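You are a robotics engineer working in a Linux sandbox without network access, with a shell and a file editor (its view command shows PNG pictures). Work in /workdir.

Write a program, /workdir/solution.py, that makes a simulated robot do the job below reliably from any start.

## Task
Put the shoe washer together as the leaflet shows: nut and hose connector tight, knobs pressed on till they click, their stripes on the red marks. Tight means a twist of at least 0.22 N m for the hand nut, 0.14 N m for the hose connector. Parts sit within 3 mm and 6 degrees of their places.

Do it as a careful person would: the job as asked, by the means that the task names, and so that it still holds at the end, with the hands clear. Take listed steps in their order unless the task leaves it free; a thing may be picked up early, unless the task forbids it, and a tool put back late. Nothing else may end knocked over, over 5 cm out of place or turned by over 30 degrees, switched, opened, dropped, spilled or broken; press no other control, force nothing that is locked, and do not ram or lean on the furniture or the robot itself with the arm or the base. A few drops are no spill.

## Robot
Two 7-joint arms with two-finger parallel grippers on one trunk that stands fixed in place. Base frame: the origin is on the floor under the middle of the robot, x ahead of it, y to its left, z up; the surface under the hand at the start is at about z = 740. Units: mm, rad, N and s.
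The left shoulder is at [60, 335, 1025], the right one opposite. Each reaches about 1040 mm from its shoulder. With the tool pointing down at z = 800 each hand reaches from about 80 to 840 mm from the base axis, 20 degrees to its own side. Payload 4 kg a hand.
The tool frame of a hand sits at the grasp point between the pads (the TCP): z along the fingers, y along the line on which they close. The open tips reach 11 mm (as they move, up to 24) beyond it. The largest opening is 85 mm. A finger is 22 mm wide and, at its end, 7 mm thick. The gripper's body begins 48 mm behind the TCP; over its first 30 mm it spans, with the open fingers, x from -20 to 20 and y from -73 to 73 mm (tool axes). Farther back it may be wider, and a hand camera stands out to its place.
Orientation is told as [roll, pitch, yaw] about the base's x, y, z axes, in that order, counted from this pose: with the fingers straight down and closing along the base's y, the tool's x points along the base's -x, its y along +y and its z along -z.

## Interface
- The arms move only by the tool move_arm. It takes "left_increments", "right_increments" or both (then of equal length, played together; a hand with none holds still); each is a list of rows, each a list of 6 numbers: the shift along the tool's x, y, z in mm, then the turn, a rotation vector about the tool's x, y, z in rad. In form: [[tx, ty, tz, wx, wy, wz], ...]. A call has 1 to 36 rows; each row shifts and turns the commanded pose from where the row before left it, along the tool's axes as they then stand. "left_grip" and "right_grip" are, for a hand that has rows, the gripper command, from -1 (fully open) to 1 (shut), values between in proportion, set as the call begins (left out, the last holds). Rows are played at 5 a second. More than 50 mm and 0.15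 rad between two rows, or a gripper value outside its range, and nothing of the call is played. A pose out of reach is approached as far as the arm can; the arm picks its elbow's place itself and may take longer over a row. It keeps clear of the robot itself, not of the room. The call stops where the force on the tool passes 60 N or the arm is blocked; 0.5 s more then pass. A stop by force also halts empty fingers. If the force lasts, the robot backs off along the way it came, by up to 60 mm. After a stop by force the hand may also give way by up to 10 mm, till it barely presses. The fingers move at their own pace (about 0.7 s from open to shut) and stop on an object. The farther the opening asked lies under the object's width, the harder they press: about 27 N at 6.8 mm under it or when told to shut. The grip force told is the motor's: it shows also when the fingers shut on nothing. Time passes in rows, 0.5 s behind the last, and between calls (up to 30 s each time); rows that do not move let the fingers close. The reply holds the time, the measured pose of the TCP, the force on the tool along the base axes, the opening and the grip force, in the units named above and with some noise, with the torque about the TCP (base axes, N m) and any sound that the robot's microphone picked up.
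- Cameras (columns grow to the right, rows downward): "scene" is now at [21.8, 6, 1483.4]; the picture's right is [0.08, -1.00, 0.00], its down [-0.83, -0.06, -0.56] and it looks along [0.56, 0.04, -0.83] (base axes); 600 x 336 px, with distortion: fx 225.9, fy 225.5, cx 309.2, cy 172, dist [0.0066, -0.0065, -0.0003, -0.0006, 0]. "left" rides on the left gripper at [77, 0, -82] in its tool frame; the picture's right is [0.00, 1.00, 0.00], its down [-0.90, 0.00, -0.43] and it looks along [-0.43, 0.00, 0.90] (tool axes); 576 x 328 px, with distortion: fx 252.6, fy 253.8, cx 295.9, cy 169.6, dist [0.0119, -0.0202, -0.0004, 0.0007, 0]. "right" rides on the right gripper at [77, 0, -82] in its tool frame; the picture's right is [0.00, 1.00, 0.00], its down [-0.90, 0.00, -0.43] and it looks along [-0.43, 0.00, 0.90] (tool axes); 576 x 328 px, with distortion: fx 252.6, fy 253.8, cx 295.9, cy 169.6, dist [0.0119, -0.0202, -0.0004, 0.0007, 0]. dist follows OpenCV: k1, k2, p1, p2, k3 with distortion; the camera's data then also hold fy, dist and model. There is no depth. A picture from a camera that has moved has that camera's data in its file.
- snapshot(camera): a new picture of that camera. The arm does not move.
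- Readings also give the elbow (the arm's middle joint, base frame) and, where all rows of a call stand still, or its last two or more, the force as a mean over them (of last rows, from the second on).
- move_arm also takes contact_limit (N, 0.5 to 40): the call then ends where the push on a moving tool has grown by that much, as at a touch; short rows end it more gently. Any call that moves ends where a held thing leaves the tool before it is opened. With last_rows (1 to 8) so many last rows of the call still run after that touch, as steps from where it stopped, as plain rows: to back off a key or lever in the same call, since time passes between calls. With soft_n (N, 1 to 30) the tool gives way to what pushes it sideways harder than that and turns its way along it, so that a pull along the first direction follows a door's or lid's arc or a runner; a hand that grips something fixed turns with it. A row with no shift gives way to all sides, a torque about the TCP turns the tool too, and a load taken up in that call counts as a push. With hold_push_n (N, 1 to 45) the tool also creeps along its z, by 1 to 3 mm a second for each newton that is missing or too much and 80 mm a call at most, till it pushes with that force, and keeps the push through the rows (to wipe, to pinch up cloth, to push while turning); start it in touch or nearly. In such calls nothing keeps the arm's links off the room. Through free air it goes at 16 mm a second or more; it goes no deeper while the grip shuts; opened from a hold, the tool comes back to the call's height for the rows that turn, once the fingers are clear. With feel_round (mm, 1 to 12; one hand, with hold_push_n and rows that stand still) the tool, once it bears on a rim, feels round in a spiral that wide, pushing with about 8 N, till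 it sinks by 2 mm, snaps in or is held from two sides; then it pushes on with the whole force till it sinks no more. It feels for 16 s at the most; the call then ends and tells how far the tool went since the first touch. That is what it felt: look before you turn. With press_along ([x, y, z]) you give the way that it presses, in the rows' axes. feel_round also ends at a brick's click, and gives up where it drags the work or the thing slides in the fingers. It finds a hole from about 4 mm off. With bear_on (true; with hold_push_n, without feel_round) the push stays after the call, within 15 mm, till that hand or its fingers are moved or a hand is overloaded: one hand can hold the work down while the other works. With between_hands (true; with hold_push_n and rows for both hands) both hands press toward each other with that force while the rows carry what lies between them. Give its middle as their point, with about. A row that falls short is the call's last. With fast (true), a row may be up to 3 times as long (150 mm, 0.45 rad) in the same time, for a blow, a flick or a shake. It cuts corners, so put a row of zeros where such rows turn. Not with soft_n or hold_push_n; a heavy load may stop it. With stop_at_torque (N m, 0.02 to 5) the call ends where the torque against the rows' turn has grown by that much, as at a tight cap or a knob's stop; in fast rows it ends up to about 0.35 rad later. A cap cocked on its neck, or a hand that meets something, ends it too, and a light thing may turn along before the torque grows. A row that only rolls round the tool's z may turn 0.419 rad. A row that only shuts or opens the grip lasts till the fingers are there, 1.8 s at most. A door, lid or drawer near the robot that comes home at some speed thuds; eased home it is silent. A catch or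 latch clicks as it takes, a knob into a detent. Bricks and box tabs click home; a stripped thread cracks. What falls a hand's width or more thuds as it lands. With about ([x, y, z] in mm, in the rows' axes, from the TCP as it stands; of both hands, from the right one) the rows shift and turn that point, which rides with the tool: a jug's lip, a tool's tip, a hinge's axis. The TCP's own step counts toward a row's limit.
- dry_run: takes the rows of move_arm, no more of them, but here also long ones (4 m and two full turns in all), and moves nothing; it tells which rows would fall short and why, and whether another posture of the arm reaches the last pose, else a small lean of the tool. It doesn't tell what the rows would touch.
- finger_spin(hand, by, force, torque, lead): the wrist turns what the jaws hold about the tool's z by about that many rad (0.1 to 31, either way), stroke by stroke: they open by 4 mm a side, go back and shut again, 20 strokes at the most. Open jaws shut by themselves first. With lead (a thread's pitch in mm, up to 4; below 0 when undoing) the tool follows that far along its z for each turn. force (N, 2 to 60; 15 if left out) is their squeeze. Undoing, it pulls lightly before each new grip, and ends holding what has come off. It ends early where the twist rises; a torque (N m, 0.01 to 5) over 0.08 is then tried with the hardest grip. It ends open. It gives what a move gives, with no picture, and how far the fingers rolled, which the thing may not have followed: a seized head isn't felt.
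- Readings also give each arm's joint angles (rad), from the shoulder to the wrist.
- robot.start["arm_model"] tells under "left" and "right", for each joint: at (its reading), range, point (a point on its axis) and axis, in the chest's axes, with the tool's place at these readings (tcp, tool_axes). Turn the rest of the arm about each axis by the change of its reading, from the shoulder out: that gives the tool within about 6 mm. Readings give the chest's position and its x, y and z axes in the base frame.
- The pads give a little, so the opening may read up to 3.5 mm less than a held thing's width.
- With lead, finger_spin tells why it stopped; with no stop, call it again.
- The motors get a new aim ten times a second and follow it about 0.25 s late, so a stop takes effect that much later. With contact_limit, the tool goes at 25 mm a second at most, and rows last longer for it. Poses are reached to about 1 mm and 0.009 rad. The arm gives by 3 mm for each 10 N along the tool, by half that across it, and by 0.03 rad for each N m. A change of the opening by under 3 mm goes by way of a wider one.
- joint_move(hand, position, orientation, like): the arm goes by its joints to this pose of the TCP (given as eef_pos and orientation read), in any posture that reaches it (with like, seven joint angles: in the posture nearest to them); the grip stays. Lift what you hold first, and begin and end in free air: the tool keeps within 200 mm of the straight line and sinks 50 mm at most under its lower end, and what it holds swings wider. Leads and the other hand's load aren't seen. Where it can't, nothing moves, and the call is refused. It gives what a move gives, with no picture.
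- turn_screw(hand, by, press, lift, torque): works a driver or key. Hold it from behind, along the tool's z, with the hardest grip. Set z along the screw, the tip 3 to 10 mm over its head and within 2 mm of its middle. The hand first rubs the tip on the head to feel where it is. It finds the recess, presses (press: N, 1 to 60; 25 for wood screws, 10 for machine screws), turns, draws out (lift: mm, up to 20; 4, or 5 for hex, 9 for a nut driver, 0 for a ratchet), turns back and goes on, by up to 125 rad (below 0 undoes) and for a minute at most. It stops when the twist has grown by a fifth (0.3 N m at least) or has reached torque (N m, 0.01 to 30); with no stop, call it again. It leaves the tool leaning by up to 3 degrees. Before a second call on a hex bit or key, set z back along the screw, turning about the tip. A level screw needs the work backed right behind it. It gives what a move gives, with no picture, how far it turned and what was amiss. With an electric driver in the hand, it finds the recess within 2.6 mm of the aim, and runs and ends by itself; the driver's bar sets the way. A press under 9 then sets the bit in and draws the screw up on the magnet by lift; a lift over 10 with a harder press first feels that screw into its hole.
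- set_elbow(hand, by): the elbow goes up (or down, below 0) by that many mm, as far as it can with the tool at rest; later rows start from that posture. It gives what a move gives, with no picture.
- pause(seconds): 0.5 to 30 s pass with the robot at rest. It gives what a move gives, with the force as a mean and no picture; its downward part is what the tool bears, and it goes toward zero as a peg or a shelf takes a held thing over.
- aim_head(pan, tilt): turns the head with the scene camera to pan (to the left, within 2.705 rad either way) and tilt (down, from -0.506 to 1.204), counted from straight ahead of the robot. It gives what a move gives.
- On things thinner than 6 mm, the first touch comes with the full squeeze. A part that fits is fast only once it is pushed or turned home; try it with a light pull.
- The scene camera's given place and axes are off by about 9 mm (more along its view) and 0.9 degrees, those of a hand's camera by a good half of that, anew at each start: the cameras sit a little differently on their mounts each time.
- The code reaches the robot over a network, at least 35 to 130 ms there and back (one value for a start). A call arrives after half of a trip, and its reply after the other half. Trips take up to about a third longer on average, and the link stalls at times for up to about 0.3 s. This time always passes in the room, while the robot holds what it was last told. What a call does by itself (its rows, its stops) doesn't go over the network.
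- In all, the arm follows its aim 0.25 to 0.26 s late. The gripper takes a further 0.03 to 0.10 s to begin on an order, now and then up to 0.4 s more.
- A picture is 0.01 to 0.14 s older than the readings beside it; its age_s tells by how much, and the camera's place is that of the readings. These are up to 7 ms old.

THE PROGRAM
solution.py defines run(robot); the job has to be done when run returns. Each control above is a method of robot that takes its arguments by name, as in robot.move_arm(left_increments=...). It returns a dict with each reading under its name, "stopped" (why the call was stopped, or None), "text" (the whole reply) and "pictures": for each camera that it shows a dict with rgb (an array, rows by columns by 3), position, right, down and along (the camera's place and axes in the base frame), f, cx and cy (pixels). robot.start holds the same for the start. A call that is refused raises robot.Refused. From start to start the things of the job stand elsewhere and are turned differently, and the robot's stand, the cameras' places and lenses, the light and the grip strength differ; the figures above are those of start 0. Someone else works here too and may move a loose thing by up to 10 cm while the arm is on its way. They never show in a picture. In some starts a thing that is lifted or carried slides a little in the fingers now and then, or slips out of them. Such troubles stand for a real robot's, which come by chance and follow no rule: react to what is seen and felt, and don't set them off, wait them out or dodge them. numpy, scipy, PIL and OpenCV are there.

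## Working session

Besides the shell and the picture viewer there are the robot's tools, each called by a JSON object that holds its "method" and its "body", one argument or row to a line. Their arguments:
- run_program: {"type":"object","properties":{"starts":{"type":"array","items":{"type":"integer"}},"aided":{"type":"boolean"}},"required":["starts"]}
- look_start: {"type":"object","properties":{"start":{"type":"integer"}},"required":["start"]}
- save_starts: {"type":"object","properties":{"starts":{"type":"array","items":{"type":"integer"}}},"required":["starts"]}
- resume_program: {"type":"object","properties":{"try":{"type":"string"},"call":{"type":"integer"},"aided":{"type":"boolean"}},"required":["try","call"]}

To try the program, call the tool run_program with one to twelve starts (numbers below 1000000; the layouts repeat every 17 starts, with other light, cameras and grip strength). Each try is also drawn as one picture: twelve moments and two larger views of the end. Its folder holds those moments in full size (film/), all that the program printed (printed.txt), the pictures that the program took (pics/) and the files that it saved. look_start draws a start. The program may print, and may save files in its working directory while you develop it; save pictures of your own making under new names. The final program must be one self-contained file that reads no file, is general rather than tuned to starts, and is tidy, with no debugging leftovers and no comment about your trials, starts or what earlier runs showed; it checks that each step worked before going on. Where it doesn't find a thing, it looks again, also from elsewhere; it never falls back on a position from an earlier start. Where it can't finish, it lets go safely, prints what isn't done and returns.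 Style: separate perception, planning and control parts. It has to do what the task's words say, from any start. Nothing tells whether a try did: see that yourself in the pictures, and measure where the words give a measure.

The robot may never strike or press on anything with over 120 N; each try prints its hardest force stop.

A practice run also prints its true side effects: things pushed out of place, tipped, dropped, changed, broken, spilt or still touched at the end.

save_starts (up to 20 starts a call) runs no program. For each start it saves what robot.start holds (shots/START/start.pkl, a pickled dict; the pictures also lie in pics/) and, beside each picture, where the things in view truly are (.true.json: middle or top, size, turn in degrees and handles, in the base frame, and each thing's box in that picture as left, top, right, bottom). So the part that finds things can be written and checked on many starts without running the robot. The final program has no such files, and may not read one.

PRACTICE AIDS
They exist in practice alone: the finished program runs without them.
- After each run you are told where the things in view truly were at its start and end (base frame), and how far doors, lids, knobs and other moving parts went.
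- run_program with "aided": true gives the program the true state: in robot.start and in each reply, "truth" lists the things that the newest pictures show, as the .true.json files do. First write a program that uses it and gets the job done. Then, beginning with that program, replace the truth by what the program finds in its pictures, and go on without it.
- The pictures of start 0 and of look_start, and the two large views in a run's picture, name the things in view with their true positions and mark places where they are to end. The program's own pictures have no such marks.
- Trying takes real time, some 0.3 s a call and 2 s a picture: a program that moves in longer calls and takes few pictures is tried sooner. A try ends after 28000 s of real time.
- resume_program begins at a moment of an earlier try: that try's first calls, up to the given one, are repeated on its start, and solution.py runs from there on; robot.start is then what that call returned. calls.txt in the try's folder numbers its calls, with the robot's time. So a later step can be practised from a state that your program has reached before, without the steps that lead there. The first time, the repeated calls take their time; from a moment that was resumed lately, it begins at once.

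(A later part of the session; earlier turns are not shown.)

View /workdir/v/sheet0.png

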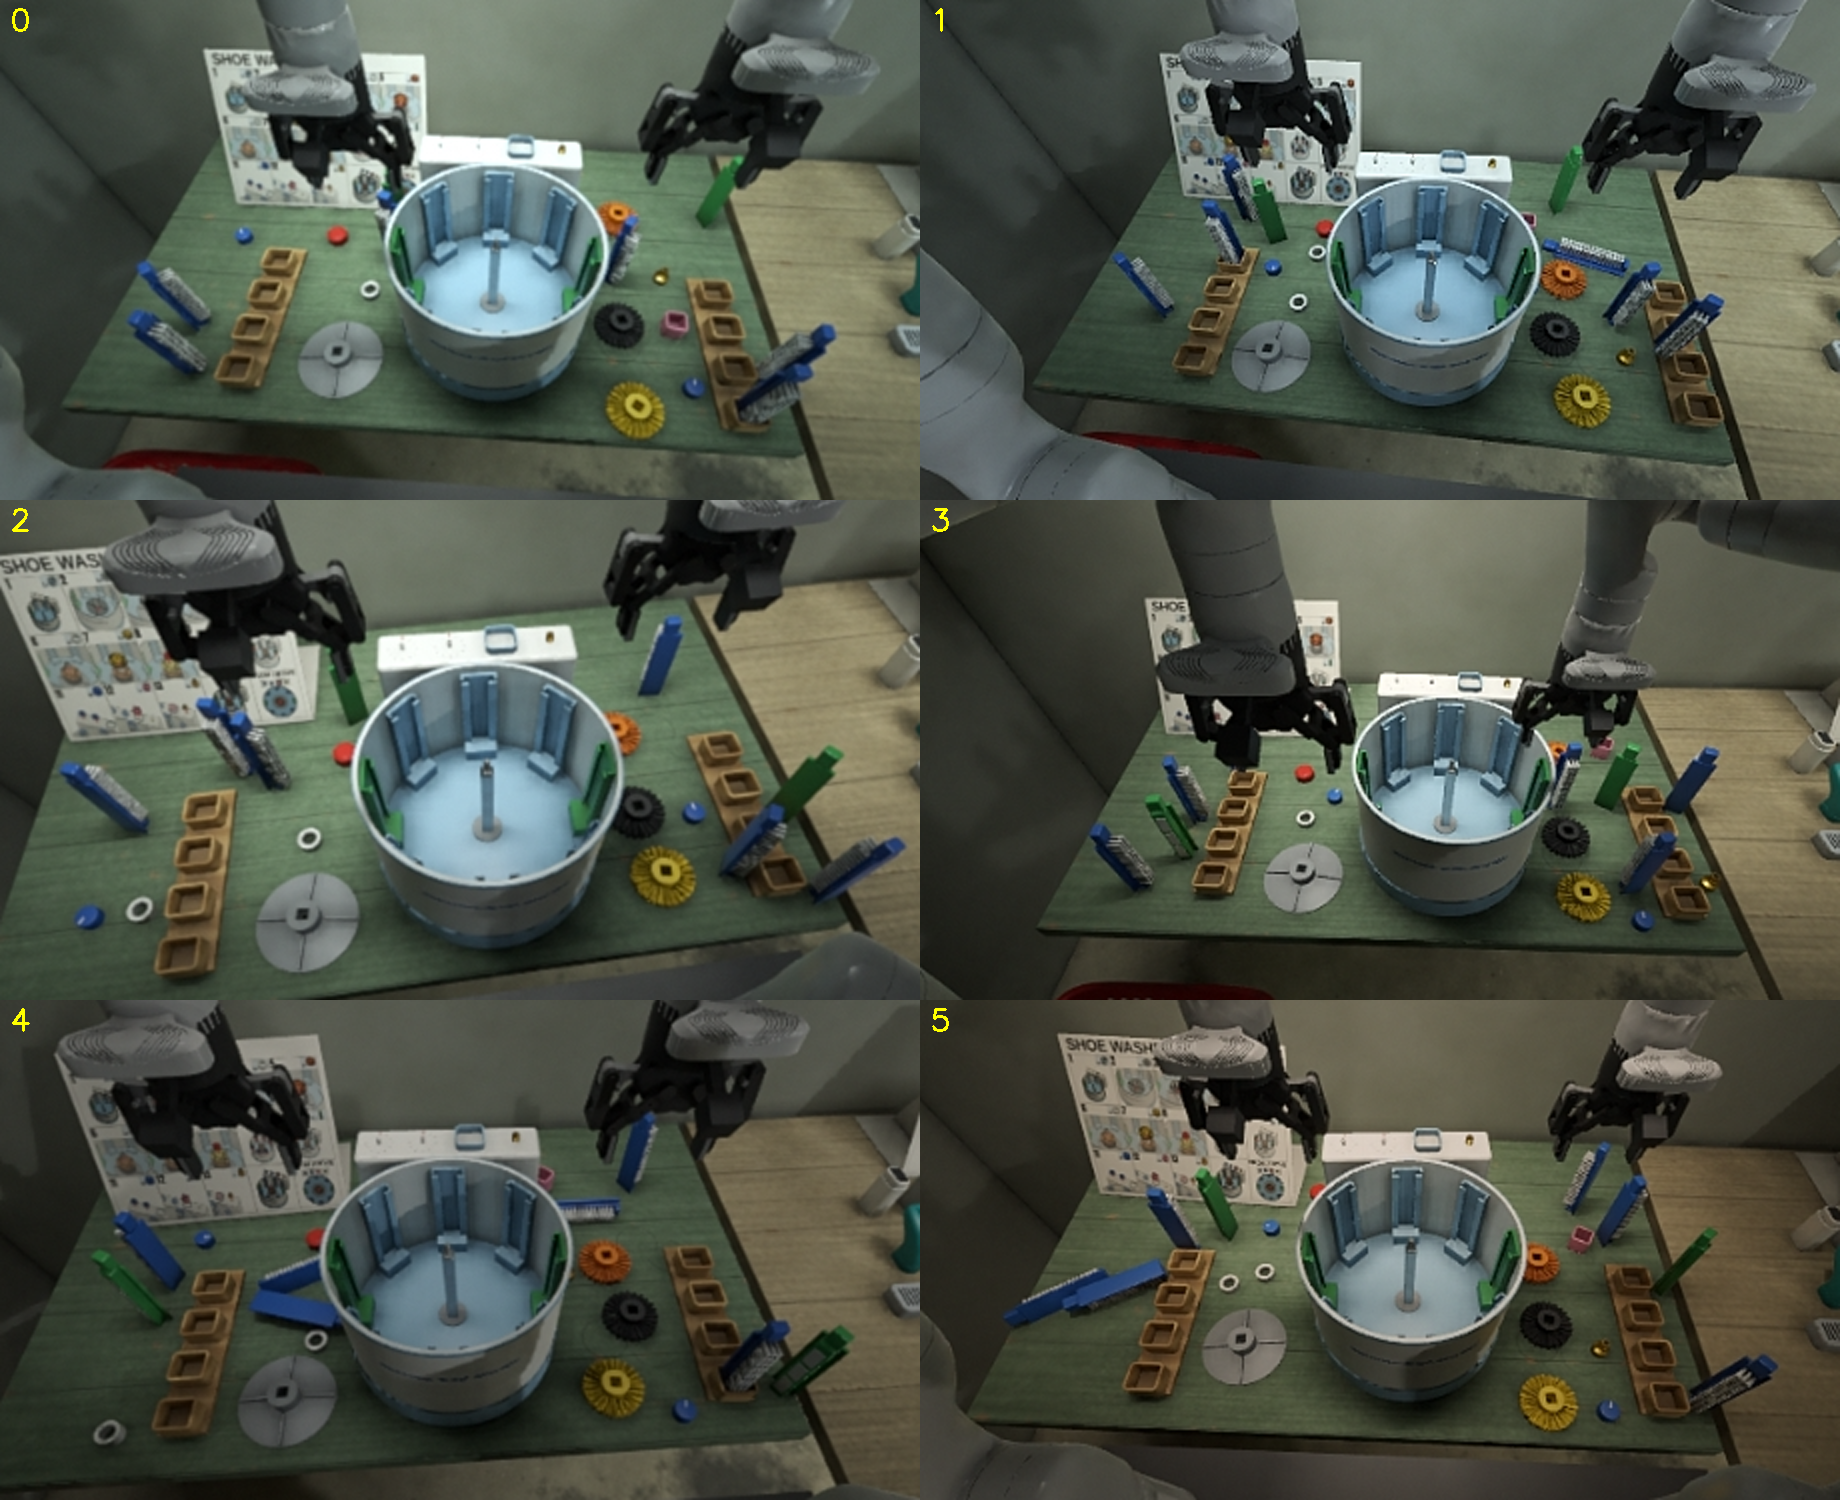

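View /workdir/v/sheet1.png

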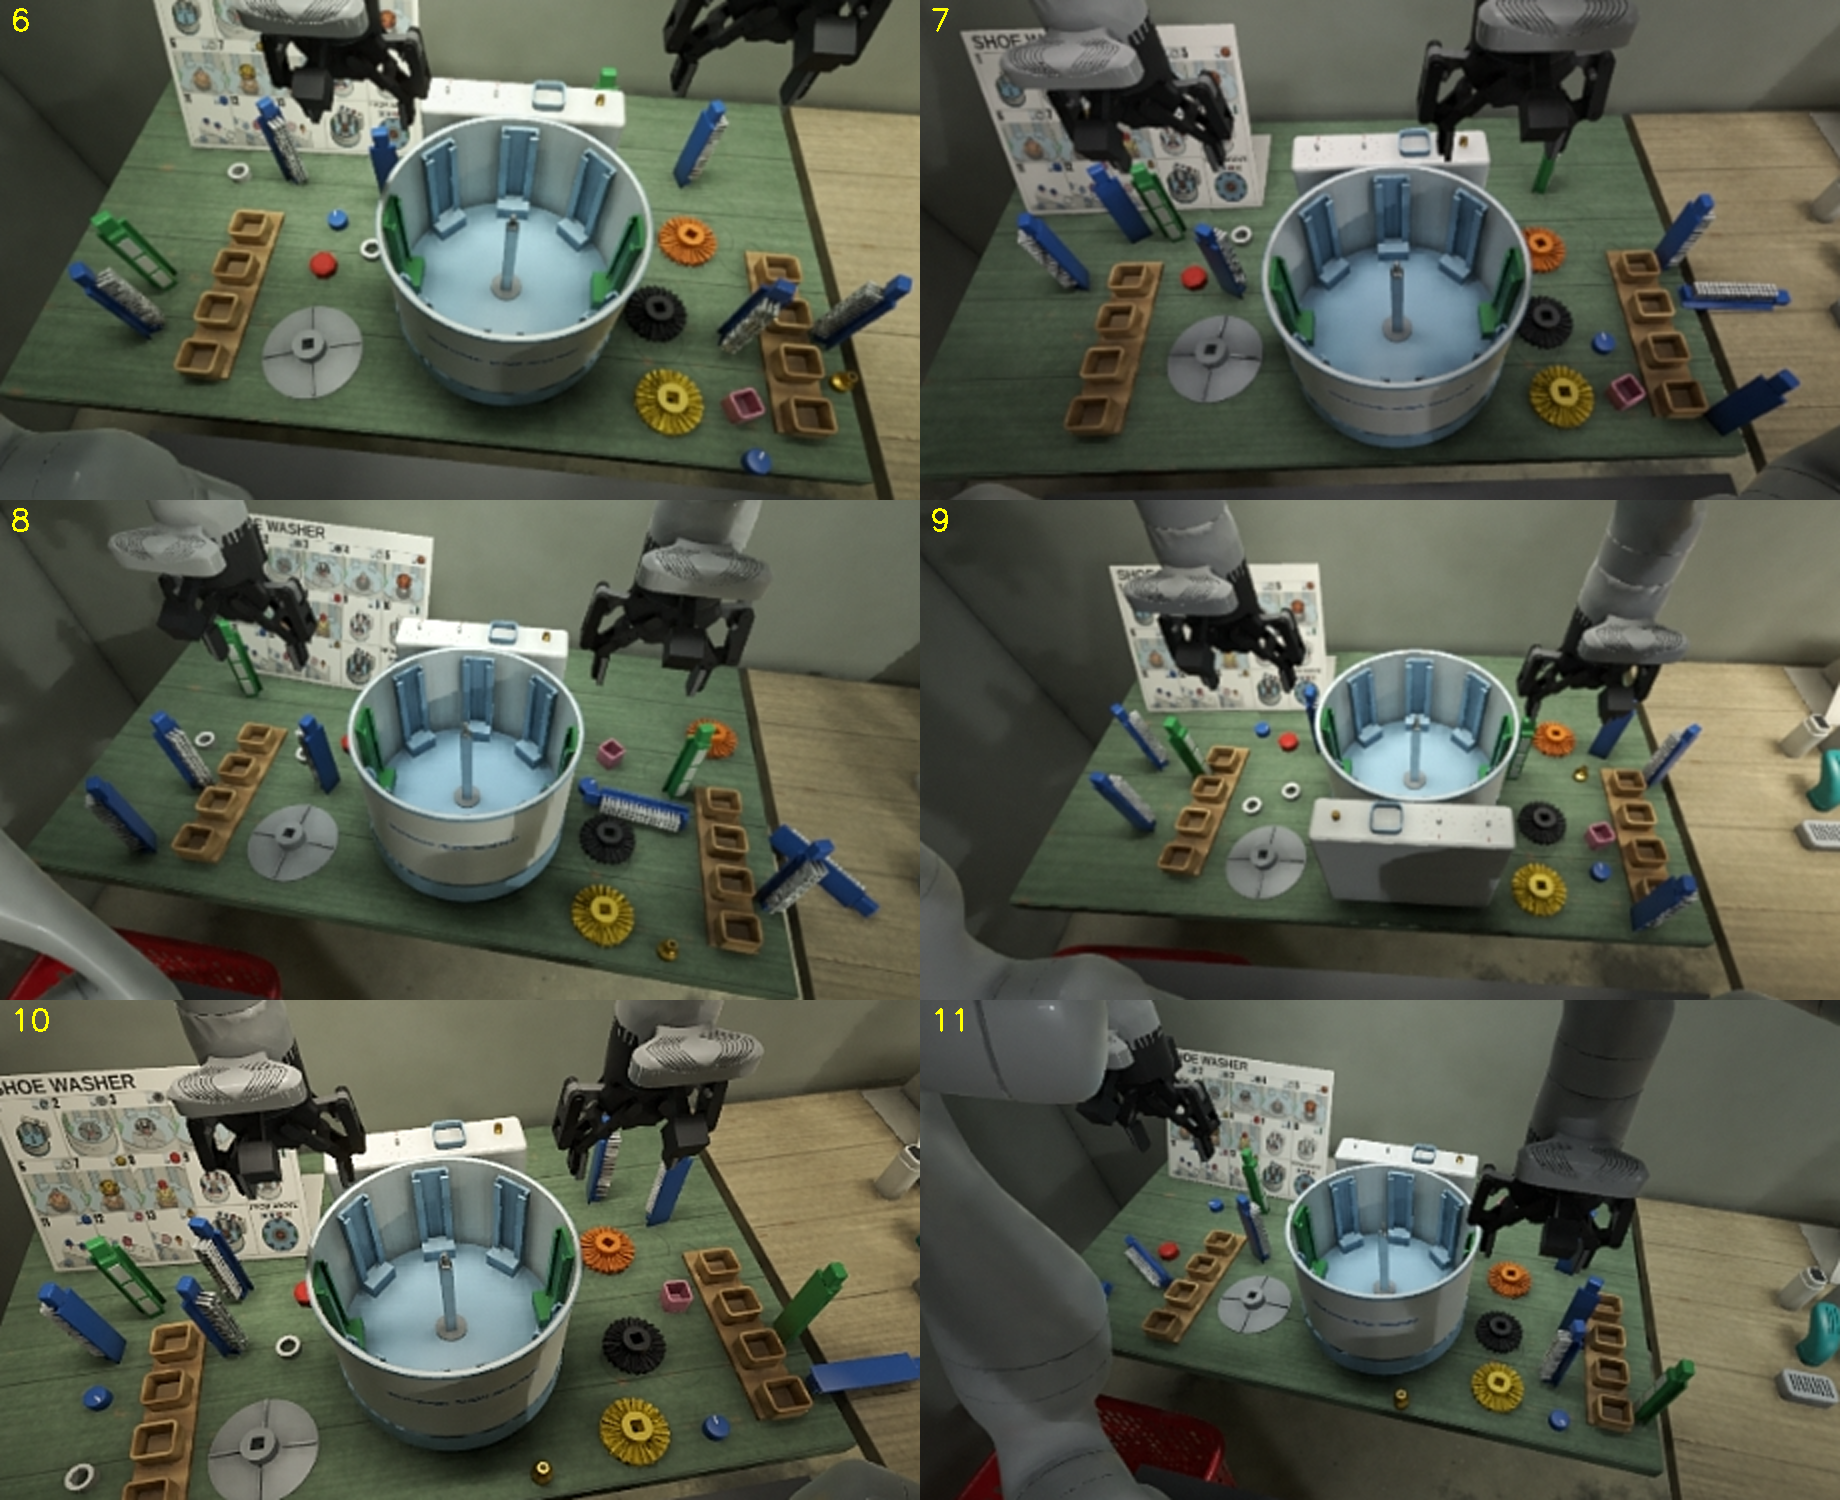

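View /workdir/v/sheet2.png

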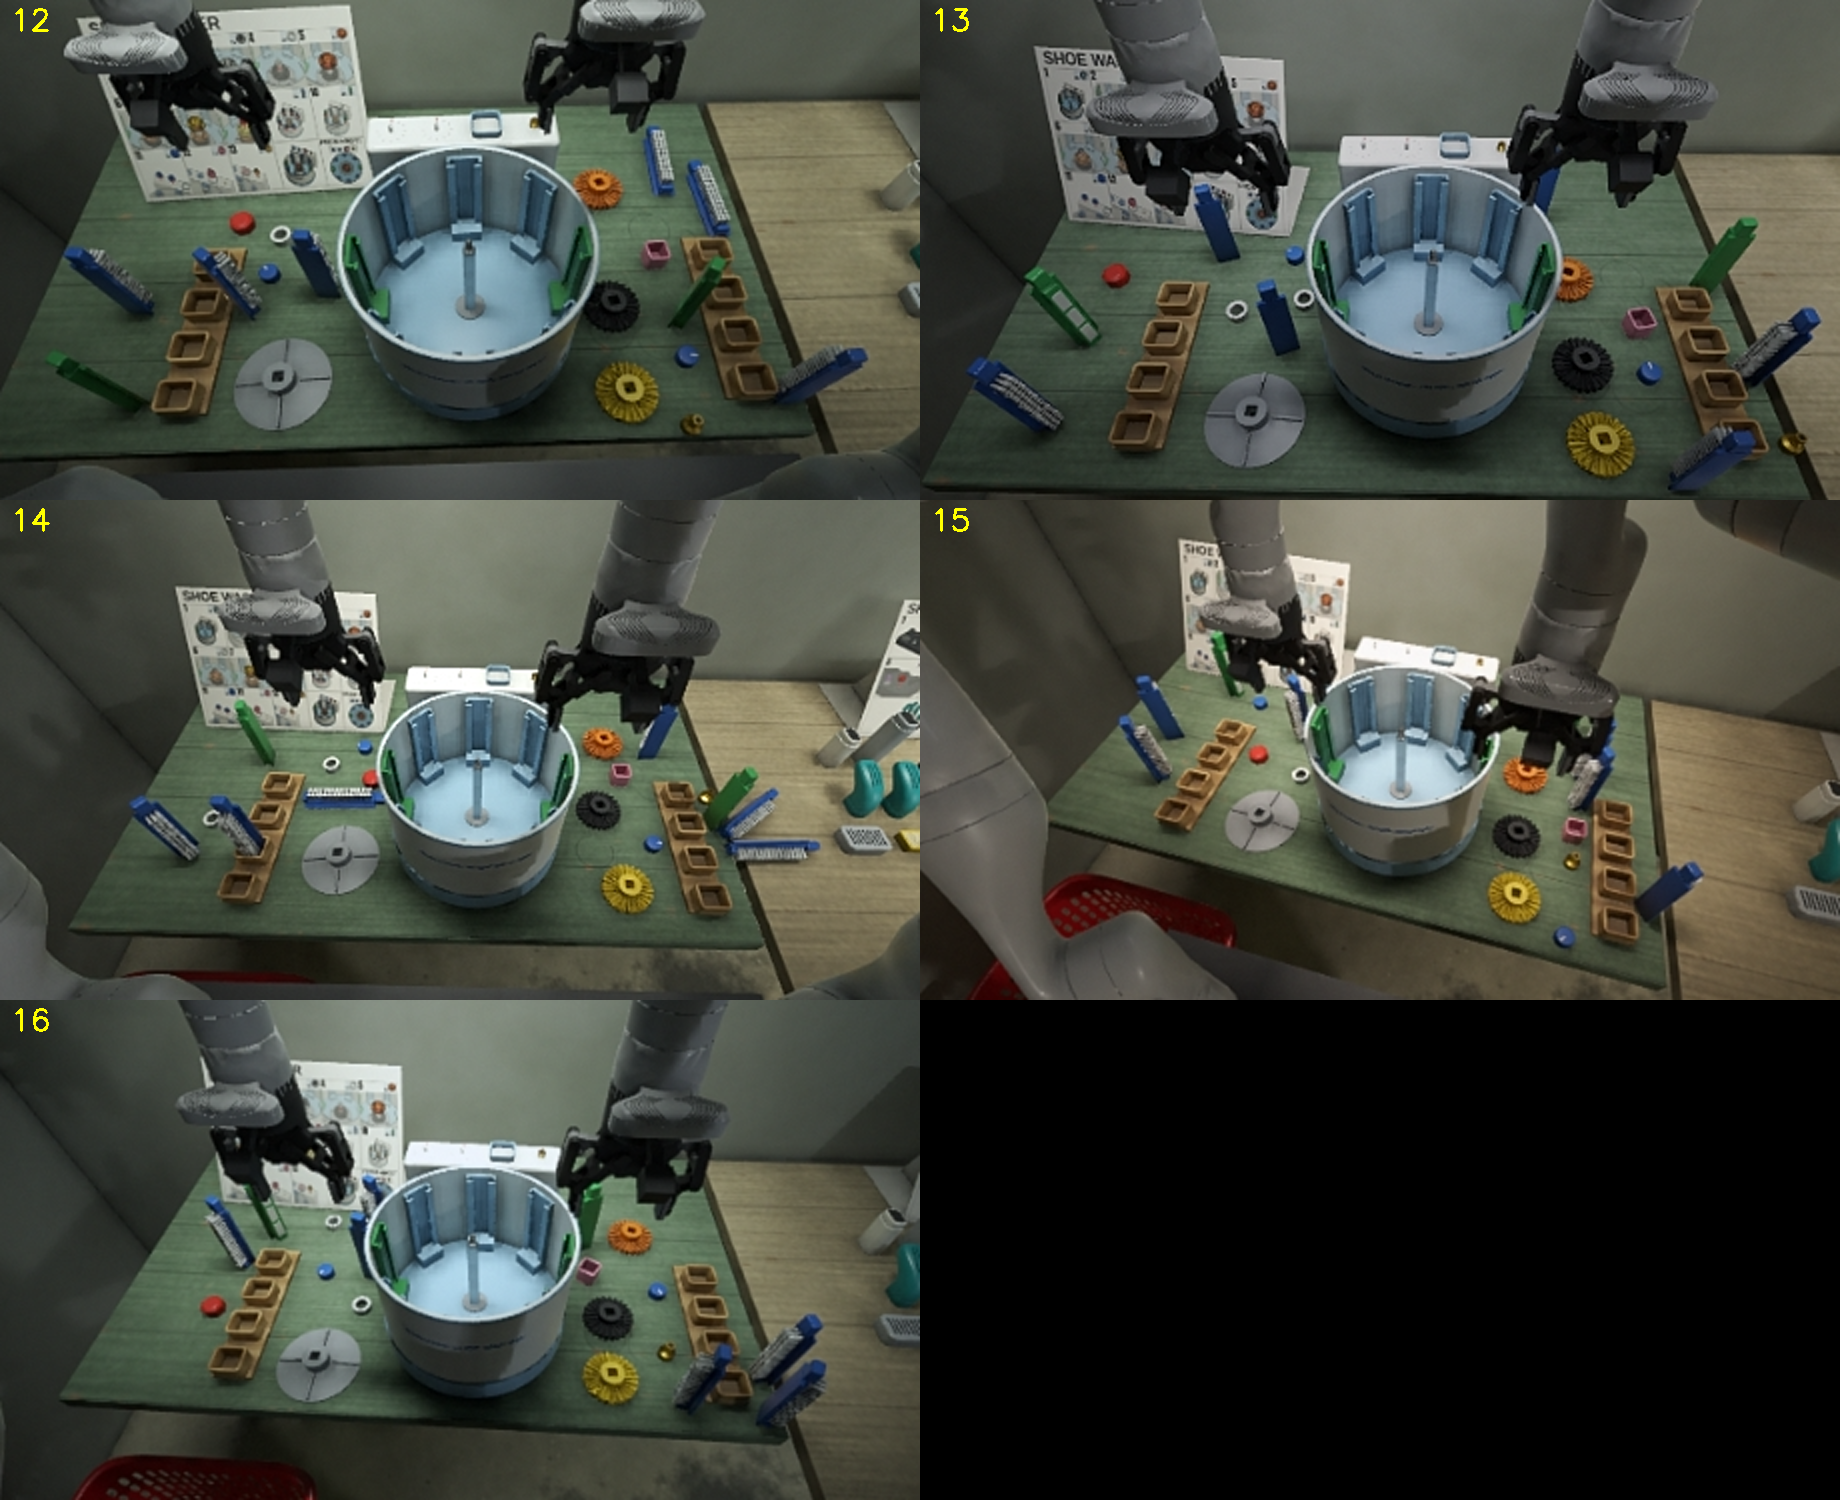

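```bash
cd /workdir; grep -E "^---|washer" truth_all.txt | paste - - | awk '{print $2, $3,$4,$5, "|", $6,$7,$8,"|",$16,$17,$18,$22}' ; echo; awk '/^---/{s=$2} !/^---/{ if ($0 !~ / 0 \[/) print s, $0}' truth_all.txt; echo; awk '/^---/{s=$2} /750.0, 921/{print s,$0}' truth_all.txt; cat truth_all.txt | grep -v '^---' | sed 's/\[.*//' | sort | uniq -c
```

```text
0 [427.4, 169.8, 1095.7] | [410.1, -208.1, 1142.5] | [482.0, 0.0, 863.0] -90.0
1 [420.3, 186.4, 1141.0] | [409.1, -209.9, 1147.1] | [465.0, 13.0, 863.0] -87.0
2 [359.6, 110.2, 1162.0] | [390.5, -243.5, 1145.0] | [409.0, -65.0, 863.0] -94.0
3 [351.0, 134.9, 1162.4] | [506.1, -197.7, 1053.8] | [570.0, -56.0, 863.0] -92.0
4 [414.7, 198.1, 1140.0] | [413.5, -200.8, 1136.3] | [471.0, 10.0, 863.0] -92.0
5 [427.7, 169.3, 1103.8] | [488.4, -238.2, 1062.5] | [436.0, 1.0, 863.0] -86.0
6 [429.4, 164.3, 1081.5] | [423.4, -179.1, 1151.7] | [432.0, 0.0, 863.0] -90.0
7 [408.0, 212.1, 1105.1] | [361.1, -105.8, 1159.6] | [399.0, -14.0, 863.0] -89.0
8 [436.0, 325.0, 1108.3] | [450.2, -93.6, 1128.3] | [533.0, 107.0, 863.0] -87.0
9 [411.9, 204.2, 1115.8] | [418.9, -189.8, 1074.4] | [467.0, 2.0, 863.0] 90.0
10 [448.6, 101.7, 1089.4] | [405.5, -216.6, 1104.9] | [456.0, -34.0, 863.0] -89.0
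11 [462.4, 423.2, 1133.1] | [373.1, -47.3, 1139.6] | [585.0, 163.0, 863.0] -89.0
12 [468.1, 275.6, 1060.1] | [438.8, -137.6, 1102.4] | [411.0, -5.0, 863.0] -89.0
13 [423.6, 179.1, 1097.7] | [425.2, -175.0, 1113.9] | [502.0, -42.0, 863.0] -90.0
14 [420.0, 186.9, 1120.7] | [352.3, -131.7, 1155.6] | [482.0, 0.0, 863.0] -90.0
15 [451.3, 302.9, 1065.8] | [375.2, -26.7, 1108.7] | [541.0, 151.0, 863.0] -89.0
16 [476.7, 261.3, 1094.4] | [444.8, -117.0, 1115.1] | [565.0, 55.0, 863.0] -92.0

1    wall brush [636.0, -308.0, 756.0] [40.0, 32.0, 171.0] -16.0 90 [740.0, 772.0] 
3    wall brush [780.0, 385.0, 788.0] [40.0, 32.0, 171.0] 38.0 65 [730.0, 846.0] 
4    wall brush [483.0, 254.0, 756.0] [40.0, 32.0, 171.0] -17.0 90 [740.0, 772.0] 
4    wall brush [577.0, 256.0, 755.0] [40.0, 32.0, 171.0] 24.0 90 [731.0, 779.0] 
4    wall brush [677.0, -222.0, 755.0] [40.0, 32.0, 171.0] 180.0 90 [731.0, 779.0] 
5    wall brush [416.0, 633.0, 755.0] [40.0, 32.0, 171.0] -144.0 90 [731.0, 779.0] 
5    wall brush [433.0, 531.0, 756.0] [40.0, 32.0, 171.0] -149.0 90 [740.0, 772.0] 
7    wall brush [436.0, -566.0, 756.0] [40.0, 32.0, 171.0] 177.0 90 [740.0, 772.0] 
8    wall brush [497.0, -468.0, 755.0] [40.0, 32.0, 171.0] -46.0 90 [731.0, 779.0] 
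8    wall brush [551.0, -171.0, 764.0] [40.0, 32.0, 171.0] -8.0 90 [740.0, 787.0] 
10    wall brush [276.0, -604.0, 756.0] [40.0, 32.0, 171.0] -1.0 90 [740.0, 772.0] 
11    wall brush [438.0, 803.0, 756.0] [40.0, 32.0, 171.0] 13.0 90 [740.0, 772.0] 
11    wall brush [538.0, 684.0, 755.0] [40.0, 32.0, 171.0] 149.0 90 [731.0, 779.0] 
12    wall brush [625.0, -449.0, 756.0] [40.0, 32.0, 171.0] -88.0 90 [740.0, 772.0] 
12    wall brush [720.0, -379.0, 756.0] [40.0, 32.0, 171.0] -94.0 90 [740.0, 772.0] 
14    wall brush [416.0, -572.0, 755.0] [40.0, 32.0, 171.0] 2.0 90 [731.0, 779.0] 
14    wall brush [498.0, -559.0, 755.0] [40.0, 32.0, 171.0] 36.0 90 [731.0, 779.0] 
14    wall brush [521.0, 272.0, 756.0] [40.0, 32.0, 171.0] -178.0 90 [740.0, 772.0] 

0    wall brush [290.0, -410.0, 835.0] [40.0, 32.0, 171.0] -90.0 0 [750.0, 921.0] 
1    wall brush [419.0, -416.0, 835.0] [40.0, 32.0, 171.0] -125.0 0 [750.0, 921.0] 
1    wall brush [536.0, 415.0, 835.0] [40.0, 32.0, 171.0] -90.0 0 [750.0, 921.0] 
4    wall brush [315.0, -397.0, 835.0] [40.0, 32.0, 171.0] -92.0 0 [750.0, 921.0] 
5    wall brush [532.0, 419.0, 835.0] [40.0, 32.0, 171.0] 86.0 0 [750.0, 921.0] 
9    lint filter [515.0, 426.0, 835.0] [40.0, 22.0, 171.0] -4.0 0 [750.0, 921.0] 
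13    lint filter [578.0, -497.0, 835.0] [40.0, 22.0, 171.0] 94.0 0 [750.0, 921.0] 
14    wall brush [388.0, 414.0, 835.0] [40.0, 32.0, 171.0] -91.0 0 [750.0, 921.0] 
     17    black brush ring 
      2    hand nut 
     34    lint filter 
     17    orange brush ring 
     17    shoe washer 
     16    soap cup 
     33    spindle spacer 
    102    wall brush 
     17    wash disc 
     17    yellow brush ring 
```

{"method": "look_start", "body": {
  "start": 9
}}

```text
time: 0.0
left_eef_pos: [411.9, 204.2, 1115.8]
left_orientation: [0.0, 0.0, 0.0]
left_ft_force: [0.5, 0.6, 0.1]
left_wrist_torque: [0.0, 0.02, 0.0]
left_opening: 85.0
left_grasp_force: 0.0
left_joint angles: [-0.173, 0.19, -0.635, 1.463, 0.112, 1.525, 2.683]
left_elbow: [132.2, 350.7, 1441.9]
right_eef_pos: [418.9, -189.8, 1074.4]
right_orientation: [0.0, 0.0, 0.0]
right_ft_force: [-0.4, -0.6, -0.1]
right_wrist_torque: [-0.01, 0.02, -0.02]
right_opening: 85.3
right_grasp_force: 0.0
right_joint angles: [-0.37, 0.318, -1.005, 1.541, 0.269, 1.429, 2.492]
right_elbow: [172.2, -383.1, 1426.1]
chest position: [-0.1, -0.1, 1024.9]
chest axes: [[1.0, -0.0002, 0.0], [0.0002, 1.0, 0.0], [0.0, 0.0, 1.0]]
head pan, tilt: [0.037, 0.96]
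pictures: runs/002_start9/pics/000_scene.png, runs/002_start9/pics/000_right.png, runs/002_start9/pics/000_left.png
```

```bash
cd /workdir; cat > solution.py <<'EOF'
import numpy as np
from scipy.spatial.transform import Rotation as Rot
R0=np.diag([-1.,1,-1])
def run(robot):
    st=robot.start
    def pose(h,r): return np.array(r[h+'_eef_pos']), Rot.from_euler('xyz',r[h+'_orientation']).as_matrix()@R0
    cur={h:pose(h,st) for h in('left','right')}
    def go(h,p,R):
        p0,Rc=cur[h]; p=np.array(p,float)
        rv=Rot.from_matrix(Rc.T@R).as_rotvec()
        n=int(max(1,np.ceil(np.linalg.norm(p-p0)/40),np.ceil(np.linalg.norm(rv)/0.14)))
        rows=[];Rk=Rc
        for i in range(n):
            rows.append(list(Rk.T@(p-p0)/n)+list(rv/n)); Rk=Rk@Rot.from_rotvec(rv/n).as_matrix()
        r=robot.move_arm(**{h+'_increments':rows})
        cur[h]=(p,R)
        print(r['text']); print(r.keys())
        return r
    def ori(r,p,y): return Rot.from_euler('xyz',[r,p,y]).as_matrix()@R0
    # camera looks ahead
    go('left',[520,340,1100],ori(0,-0.5,0))
    go('left',[600,340,1030],ori(0,-0.75,0))
    robot.snapshot(camera='left')
    for y in (430,330,230):
        for z in (1000,900):
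            go('left',[690,y,z+20],ori(0,-0.8,0)) if z>950 else None
            if z>950: robot.snapshot(camera='left')
EOF
```

```text
(no output)
```

{"method": "run_program", "body": {
  "starts": [12],
  "aided": true
}}

```text
start 12: the program ran to its end; ended at 7 s after 9 calls; force stops 0; side effects: none; picture: runs/003_start12/film.png
truly, at the start (base frame, mm): shoe washer middle [411.0, -5.0, 863.0], turned -89.0 degrees; wall brush middle [448.0, 225.0, 825.0], turned 83.0 degrees; wall brush middle [418.0, 348.0, 825.0], turned 52.0 degrees; lint filter middle [263.0, 491.0, 825.0], turned -117.0 degrees; wall brush middle [427.0, 524.0, 825.0], turned 82.0 degrees; wall brush middle [625.0, -449.0, 756.0], turned -88.0 degrees; wall brush middle [250.0, -469.0, 825.0], turned 92.0 degrees; lint filter middle [375.0, -340.0, 825.0], turned -33.0 degrees; wall brush middle [720.0, -379.0, 756.0], turned -94.0 degrees; wash disc middle [288.0, 278.0, 755.0], turned -86.0 degrees; black brush ring middle [400.0, -234.0, 755.0], turned -80.0 degrees; spindle spacer middle [556.0, 322.0, 748.0], turned 32.0 degrees; orange brush ring middle [648.0, -248.0, 755.0], turned -71.0 degrees; spindle spacer middle [660.0, 114.0, 748.0], turned -78.0 degrees; yellow brush ring middle [256.0, -233.0, 755.0], turned -84.0 degrees; soap cup middle [491.0, -322.0, 758.0], turned -87.0 degrees
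truly, at the end (base frame, mm): shoe washer middle [411.0, -5.0, 863.0], turned -89.0 degrees; wall brush middle [448.0, 225.0, 825.0], turned 83.0 degrees; wall brush middle [418.0, 348.0, 825.0], turned 52.0 degrees; lint filter middle [263.0, 491.0, 825.0], turned -117.0 degrees; wall brush middle [427.0, 524.0, 825.0], turned 82.0 degrees; wall brush middle [625.0, -449.0, 756.0], turned -88.0 degrees; wall brush middle [250.0, -469.0, 825.0], turned 92.0 degrees; lint filter middle [375.0, -340.0, 825.0], turned -33.0 degrees; wall brush middle [720.0, -379.0, 756.0], turned -94.0 degrees; wash disc middle [288.0, 278.0, 755.0], turned -86.0 degrees; black brush ring middle [400.0, -234.0, 755.0], turned -80.0 degrees; spindle spacer middle [556.0, 322.0, 748.0], turned 32.0 degrees; orange brush ring middle [648.0, -248.0, 755.0], turned -71.0 degrees; yellow brush ring middle [256.0, -233.0, 755.0], turned -84.0 degrees; soap cup middle [491.0, -322.0, 758.0], turned -87.0 degrees; hand nut middle [586.0, 396.0, 751.0], turned 83.0 degrees
 329.9, 1019.1]
left_orientation: [-0.004, -0.797, 0.001]
left_ft_force: [0.2, 0.1, -0.1]
left_wrist_torque: [0.02, -0.02, 0.05]
left_opening: 84.9
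left_grasp_force: 0.0
left_joint angles: [-0.326, 0.412, -0.44, 1.803, 0.866, 0.232, 2.356]
left_elbow: [215.6, 388.6, 1412.9]
right_eef_pos: [438.8, -137.7, 1102.3]
right_orientation: [0.0, 0.0, 0.0]
right_ft_force: [-0.1, -0.2, 0.3]
right_wrist_torque: [0.02, -0.01, 0.0]
right_opening: 85.2
right_grasp_force: 0.1
right_joint angles: [0.068, 0.319, -0.576, 1.347, 0.173, 1.525, 2.512]
right_elbow: [188.0, -326.4, 1422.9]
left joints allow a turn about the tool's z of: [1.047, -6.283]
chest position: [-0.1, -0.0, 1024.8]
chest axes: [[1.0, -0.0001, 0.0], [0.0001, 1.0, 0.0], [0.0, 0.0, 1.0]]
head pan, tilt: [-0.042, 1.049]
dict_keys(['stopped', 'text', 'time', 'left_eef_pos', 'left_orientation', 'left_ft_force', 'left_wrist_torque', 'left_opening', 'left_grasp_force', 'left_joint angles', 'left_elbow', 'right_eef_pos', 'right_orientation', 'right_ft_force', 'right_wrist_torque', 'right_opening', 'right_grasp_force', 'right_joint angles', 'right_elbow', "left joints allow a turn about the tool's z of", 'chest position', 'chest axes', 'head pan, tilt', 'truth', 'pictures'])
time: 7.0
left_eef_pos: [691.6, 232.9, 1018.3]
left_orientation: [-0.002, -0.796, 0.004]
left_ft_force: [-0.3, -0.5, 0.2]
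left_wrist_torque: [-0.04, 0.04, 0.0]
left_opening: 84.9
left_grasp_force: 0.1
left_joint angles: [0.093, 0.408, -0.188, 1.77, 0.942, 0.3, 2.086]
left_elbow: [224.9, 320.0, 1411.8]
right_eef_pos: [438.8, -137.4, 1102.3]
right_orientation: [0.0, 0.0, 0.0]
right_ft_force: [-0.1, -0.3, -0.4]
right_wrist_torque: [-0.03, -0.02, 0.03]
right_opening: 85.2
right_grasp_force: 0.1
right_joint angles: [0.068, 0.319, -0.576, 1.347, 0.173, 1.525, 2.512]
right_elbow: [188.0, -326.4, 1422.9]
left joints allow a turn about the tool's z of: [1.222, -6.283]
chest position: [-0.1, 0.2, 1024.8]
chest axes: [[1.0, 0.0, 0.0], [0.0, 1.0, -0.0001], [0.0, 0.0001, 1.0]]
head pan, tilt: [-0.042, 1.049]
dict_keys(['stopped', 'text', 'time', 'left_eef_pos', 'left_orientation', 'left_ft_force', 'left_wrist_torque', 'left_opening', 'left_grasp_force', 'left_joint angles', 'left_elbow', 'right_eef_pos', 'right_orientation', 'right_ft_force', 'right_wrist_torque', 'right_opening', 'right_grasp_force', 'right_joint angles', 'right_elbow', "left joints allow a turn about the tool's z of", 'chest position', 'chest axes', 'head pan, tilt', 'truth', 'pictures'])
```

```bash
cd /workdir; ls -R runs/003_start12; cat runs/003_start12/calls.txt; head -30 runs/003_start12/printed.txt; cd runs/003_start12/pics; python3 -c "
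import cv2,glob,numpy as np
fs=sorted(glob.glob('*left.png')); print(fs)
ims=[cv2.resize(cv2.imread(f)[::-1,::-1],None,fx=1.6,fy=1.6,interpolation=cv2.INTER_CUBIC) for f in fs[-4:]]
cv2.imwrite('/workdir/v/a.png',np.vstack([np.hstack(ims[:2]),np.hstack(ims[2:])]))
"
```

```text
runs/003_start12:
calls.txt
film
film.png
pics
printed.txt
solution.py

runs/003_start12/film:
00_0s.png
01_0s.png
02_0s.png
03_6s.png
04_6s.png
05_6s.png
06_6s.png
07_6s.png
08_6s.png
09_7s.png
10_7s.png
11_7s.png

runs/003_start12/pics:
000_left.json
000_left.png
000_right.json
000_right.png
000_scene.json
000_scene.png
003_left.json
003_left.png
005_left.json
005_left.png
008_left.json
008_left.png
010_left.json
010_left.png
1 1.7 s move_arm
2 3.0 s move_arm
3 3.0 s snapshot
4 4.4 s move_arm
5 4.5 s snapshot
6 5.8 s move_arm
7 5.8 s snapshot
8 7.0 s move_arm
9 7.1 s snapshot
time: 1.7
left_eef_pos: [521.2, 340.2, 1099.7]
left_orientation: [-0.004, -0.497, 0.003]
left_ft_force: [0.0, 0.0, -0.7]
left_wrist_torque: [0.0, 0.03, 0.01]
left_opening: 84.9
left_grasp_force: 0.1
left_joint angles: [-1.094, 0.099, -1.136, 1.765, 0.131, 0.84, 3.058]
left_elbow: [69.2, 367.8, 1445.2]
right_eef_pos: [438.9, -137.6, 1102.4]
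right_orientation: [0.0, 0.0, 0.0]
right_ft_force: [1.2, -1.0, 0.3]
right_wrist_torque: [0.0, 0.04, -0.01]
right_opening: 85.2
right_grasp_force: 0.1
right_joint angles: [0.068, 0.319, -0.576, 1.347, 0.171, 1.525, 2.513]
right_elbow: [187.4, -326.9, 1424.9]
left joints allow a turn about the tool's z of: [0.873, -6.109]
chest position: [-0.1, 0.1, 1024.8]
chest axes: [[1.0, 0.0, 0.0], [0.0, 1.0, 0.0], [0.0, 0.0, 1.0]]
head pan, tilt: [-0.042, 1.049]
dict_keys(['stopped', 'text', 'time', 'left_eef_pos', 'left_orientation', 'left_ft_force', 'left_wrist_torque', 'left_opening', 'left_grasp_force', 'left_joint angles', 'left_elbow', 'right_eef_pos', 'right_orientation', 'right_ft_force', 'right_wrist_torque', 'right_opening', 'right_grasp_force', 'right_joint angles', 'right_elbow', "left joints allow a turn about the tool's z of", 'chest position', 'chest axes', 'head pan, tilt', 'truth', 'pictures'])
time: 3.0
left_eef_pos: [601.9, 338.9, 1031.8]
left_orientation: [-0.002, -0.747, -0.004]
left_ft_force: [-0.4, -0.7, 0.3]
left_wrist_torque: [0.01, 0.03, 0.03]
left_opening: 84.9
left_grasp_force: 0.2
left_joint angles: [-0.646, 0.251, -0.737, 1.984, 0.684, 0.271, 2.538]
['000_left.png', '003_left.png', '005_left.png', '008_left.png', '010_left.png']
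```

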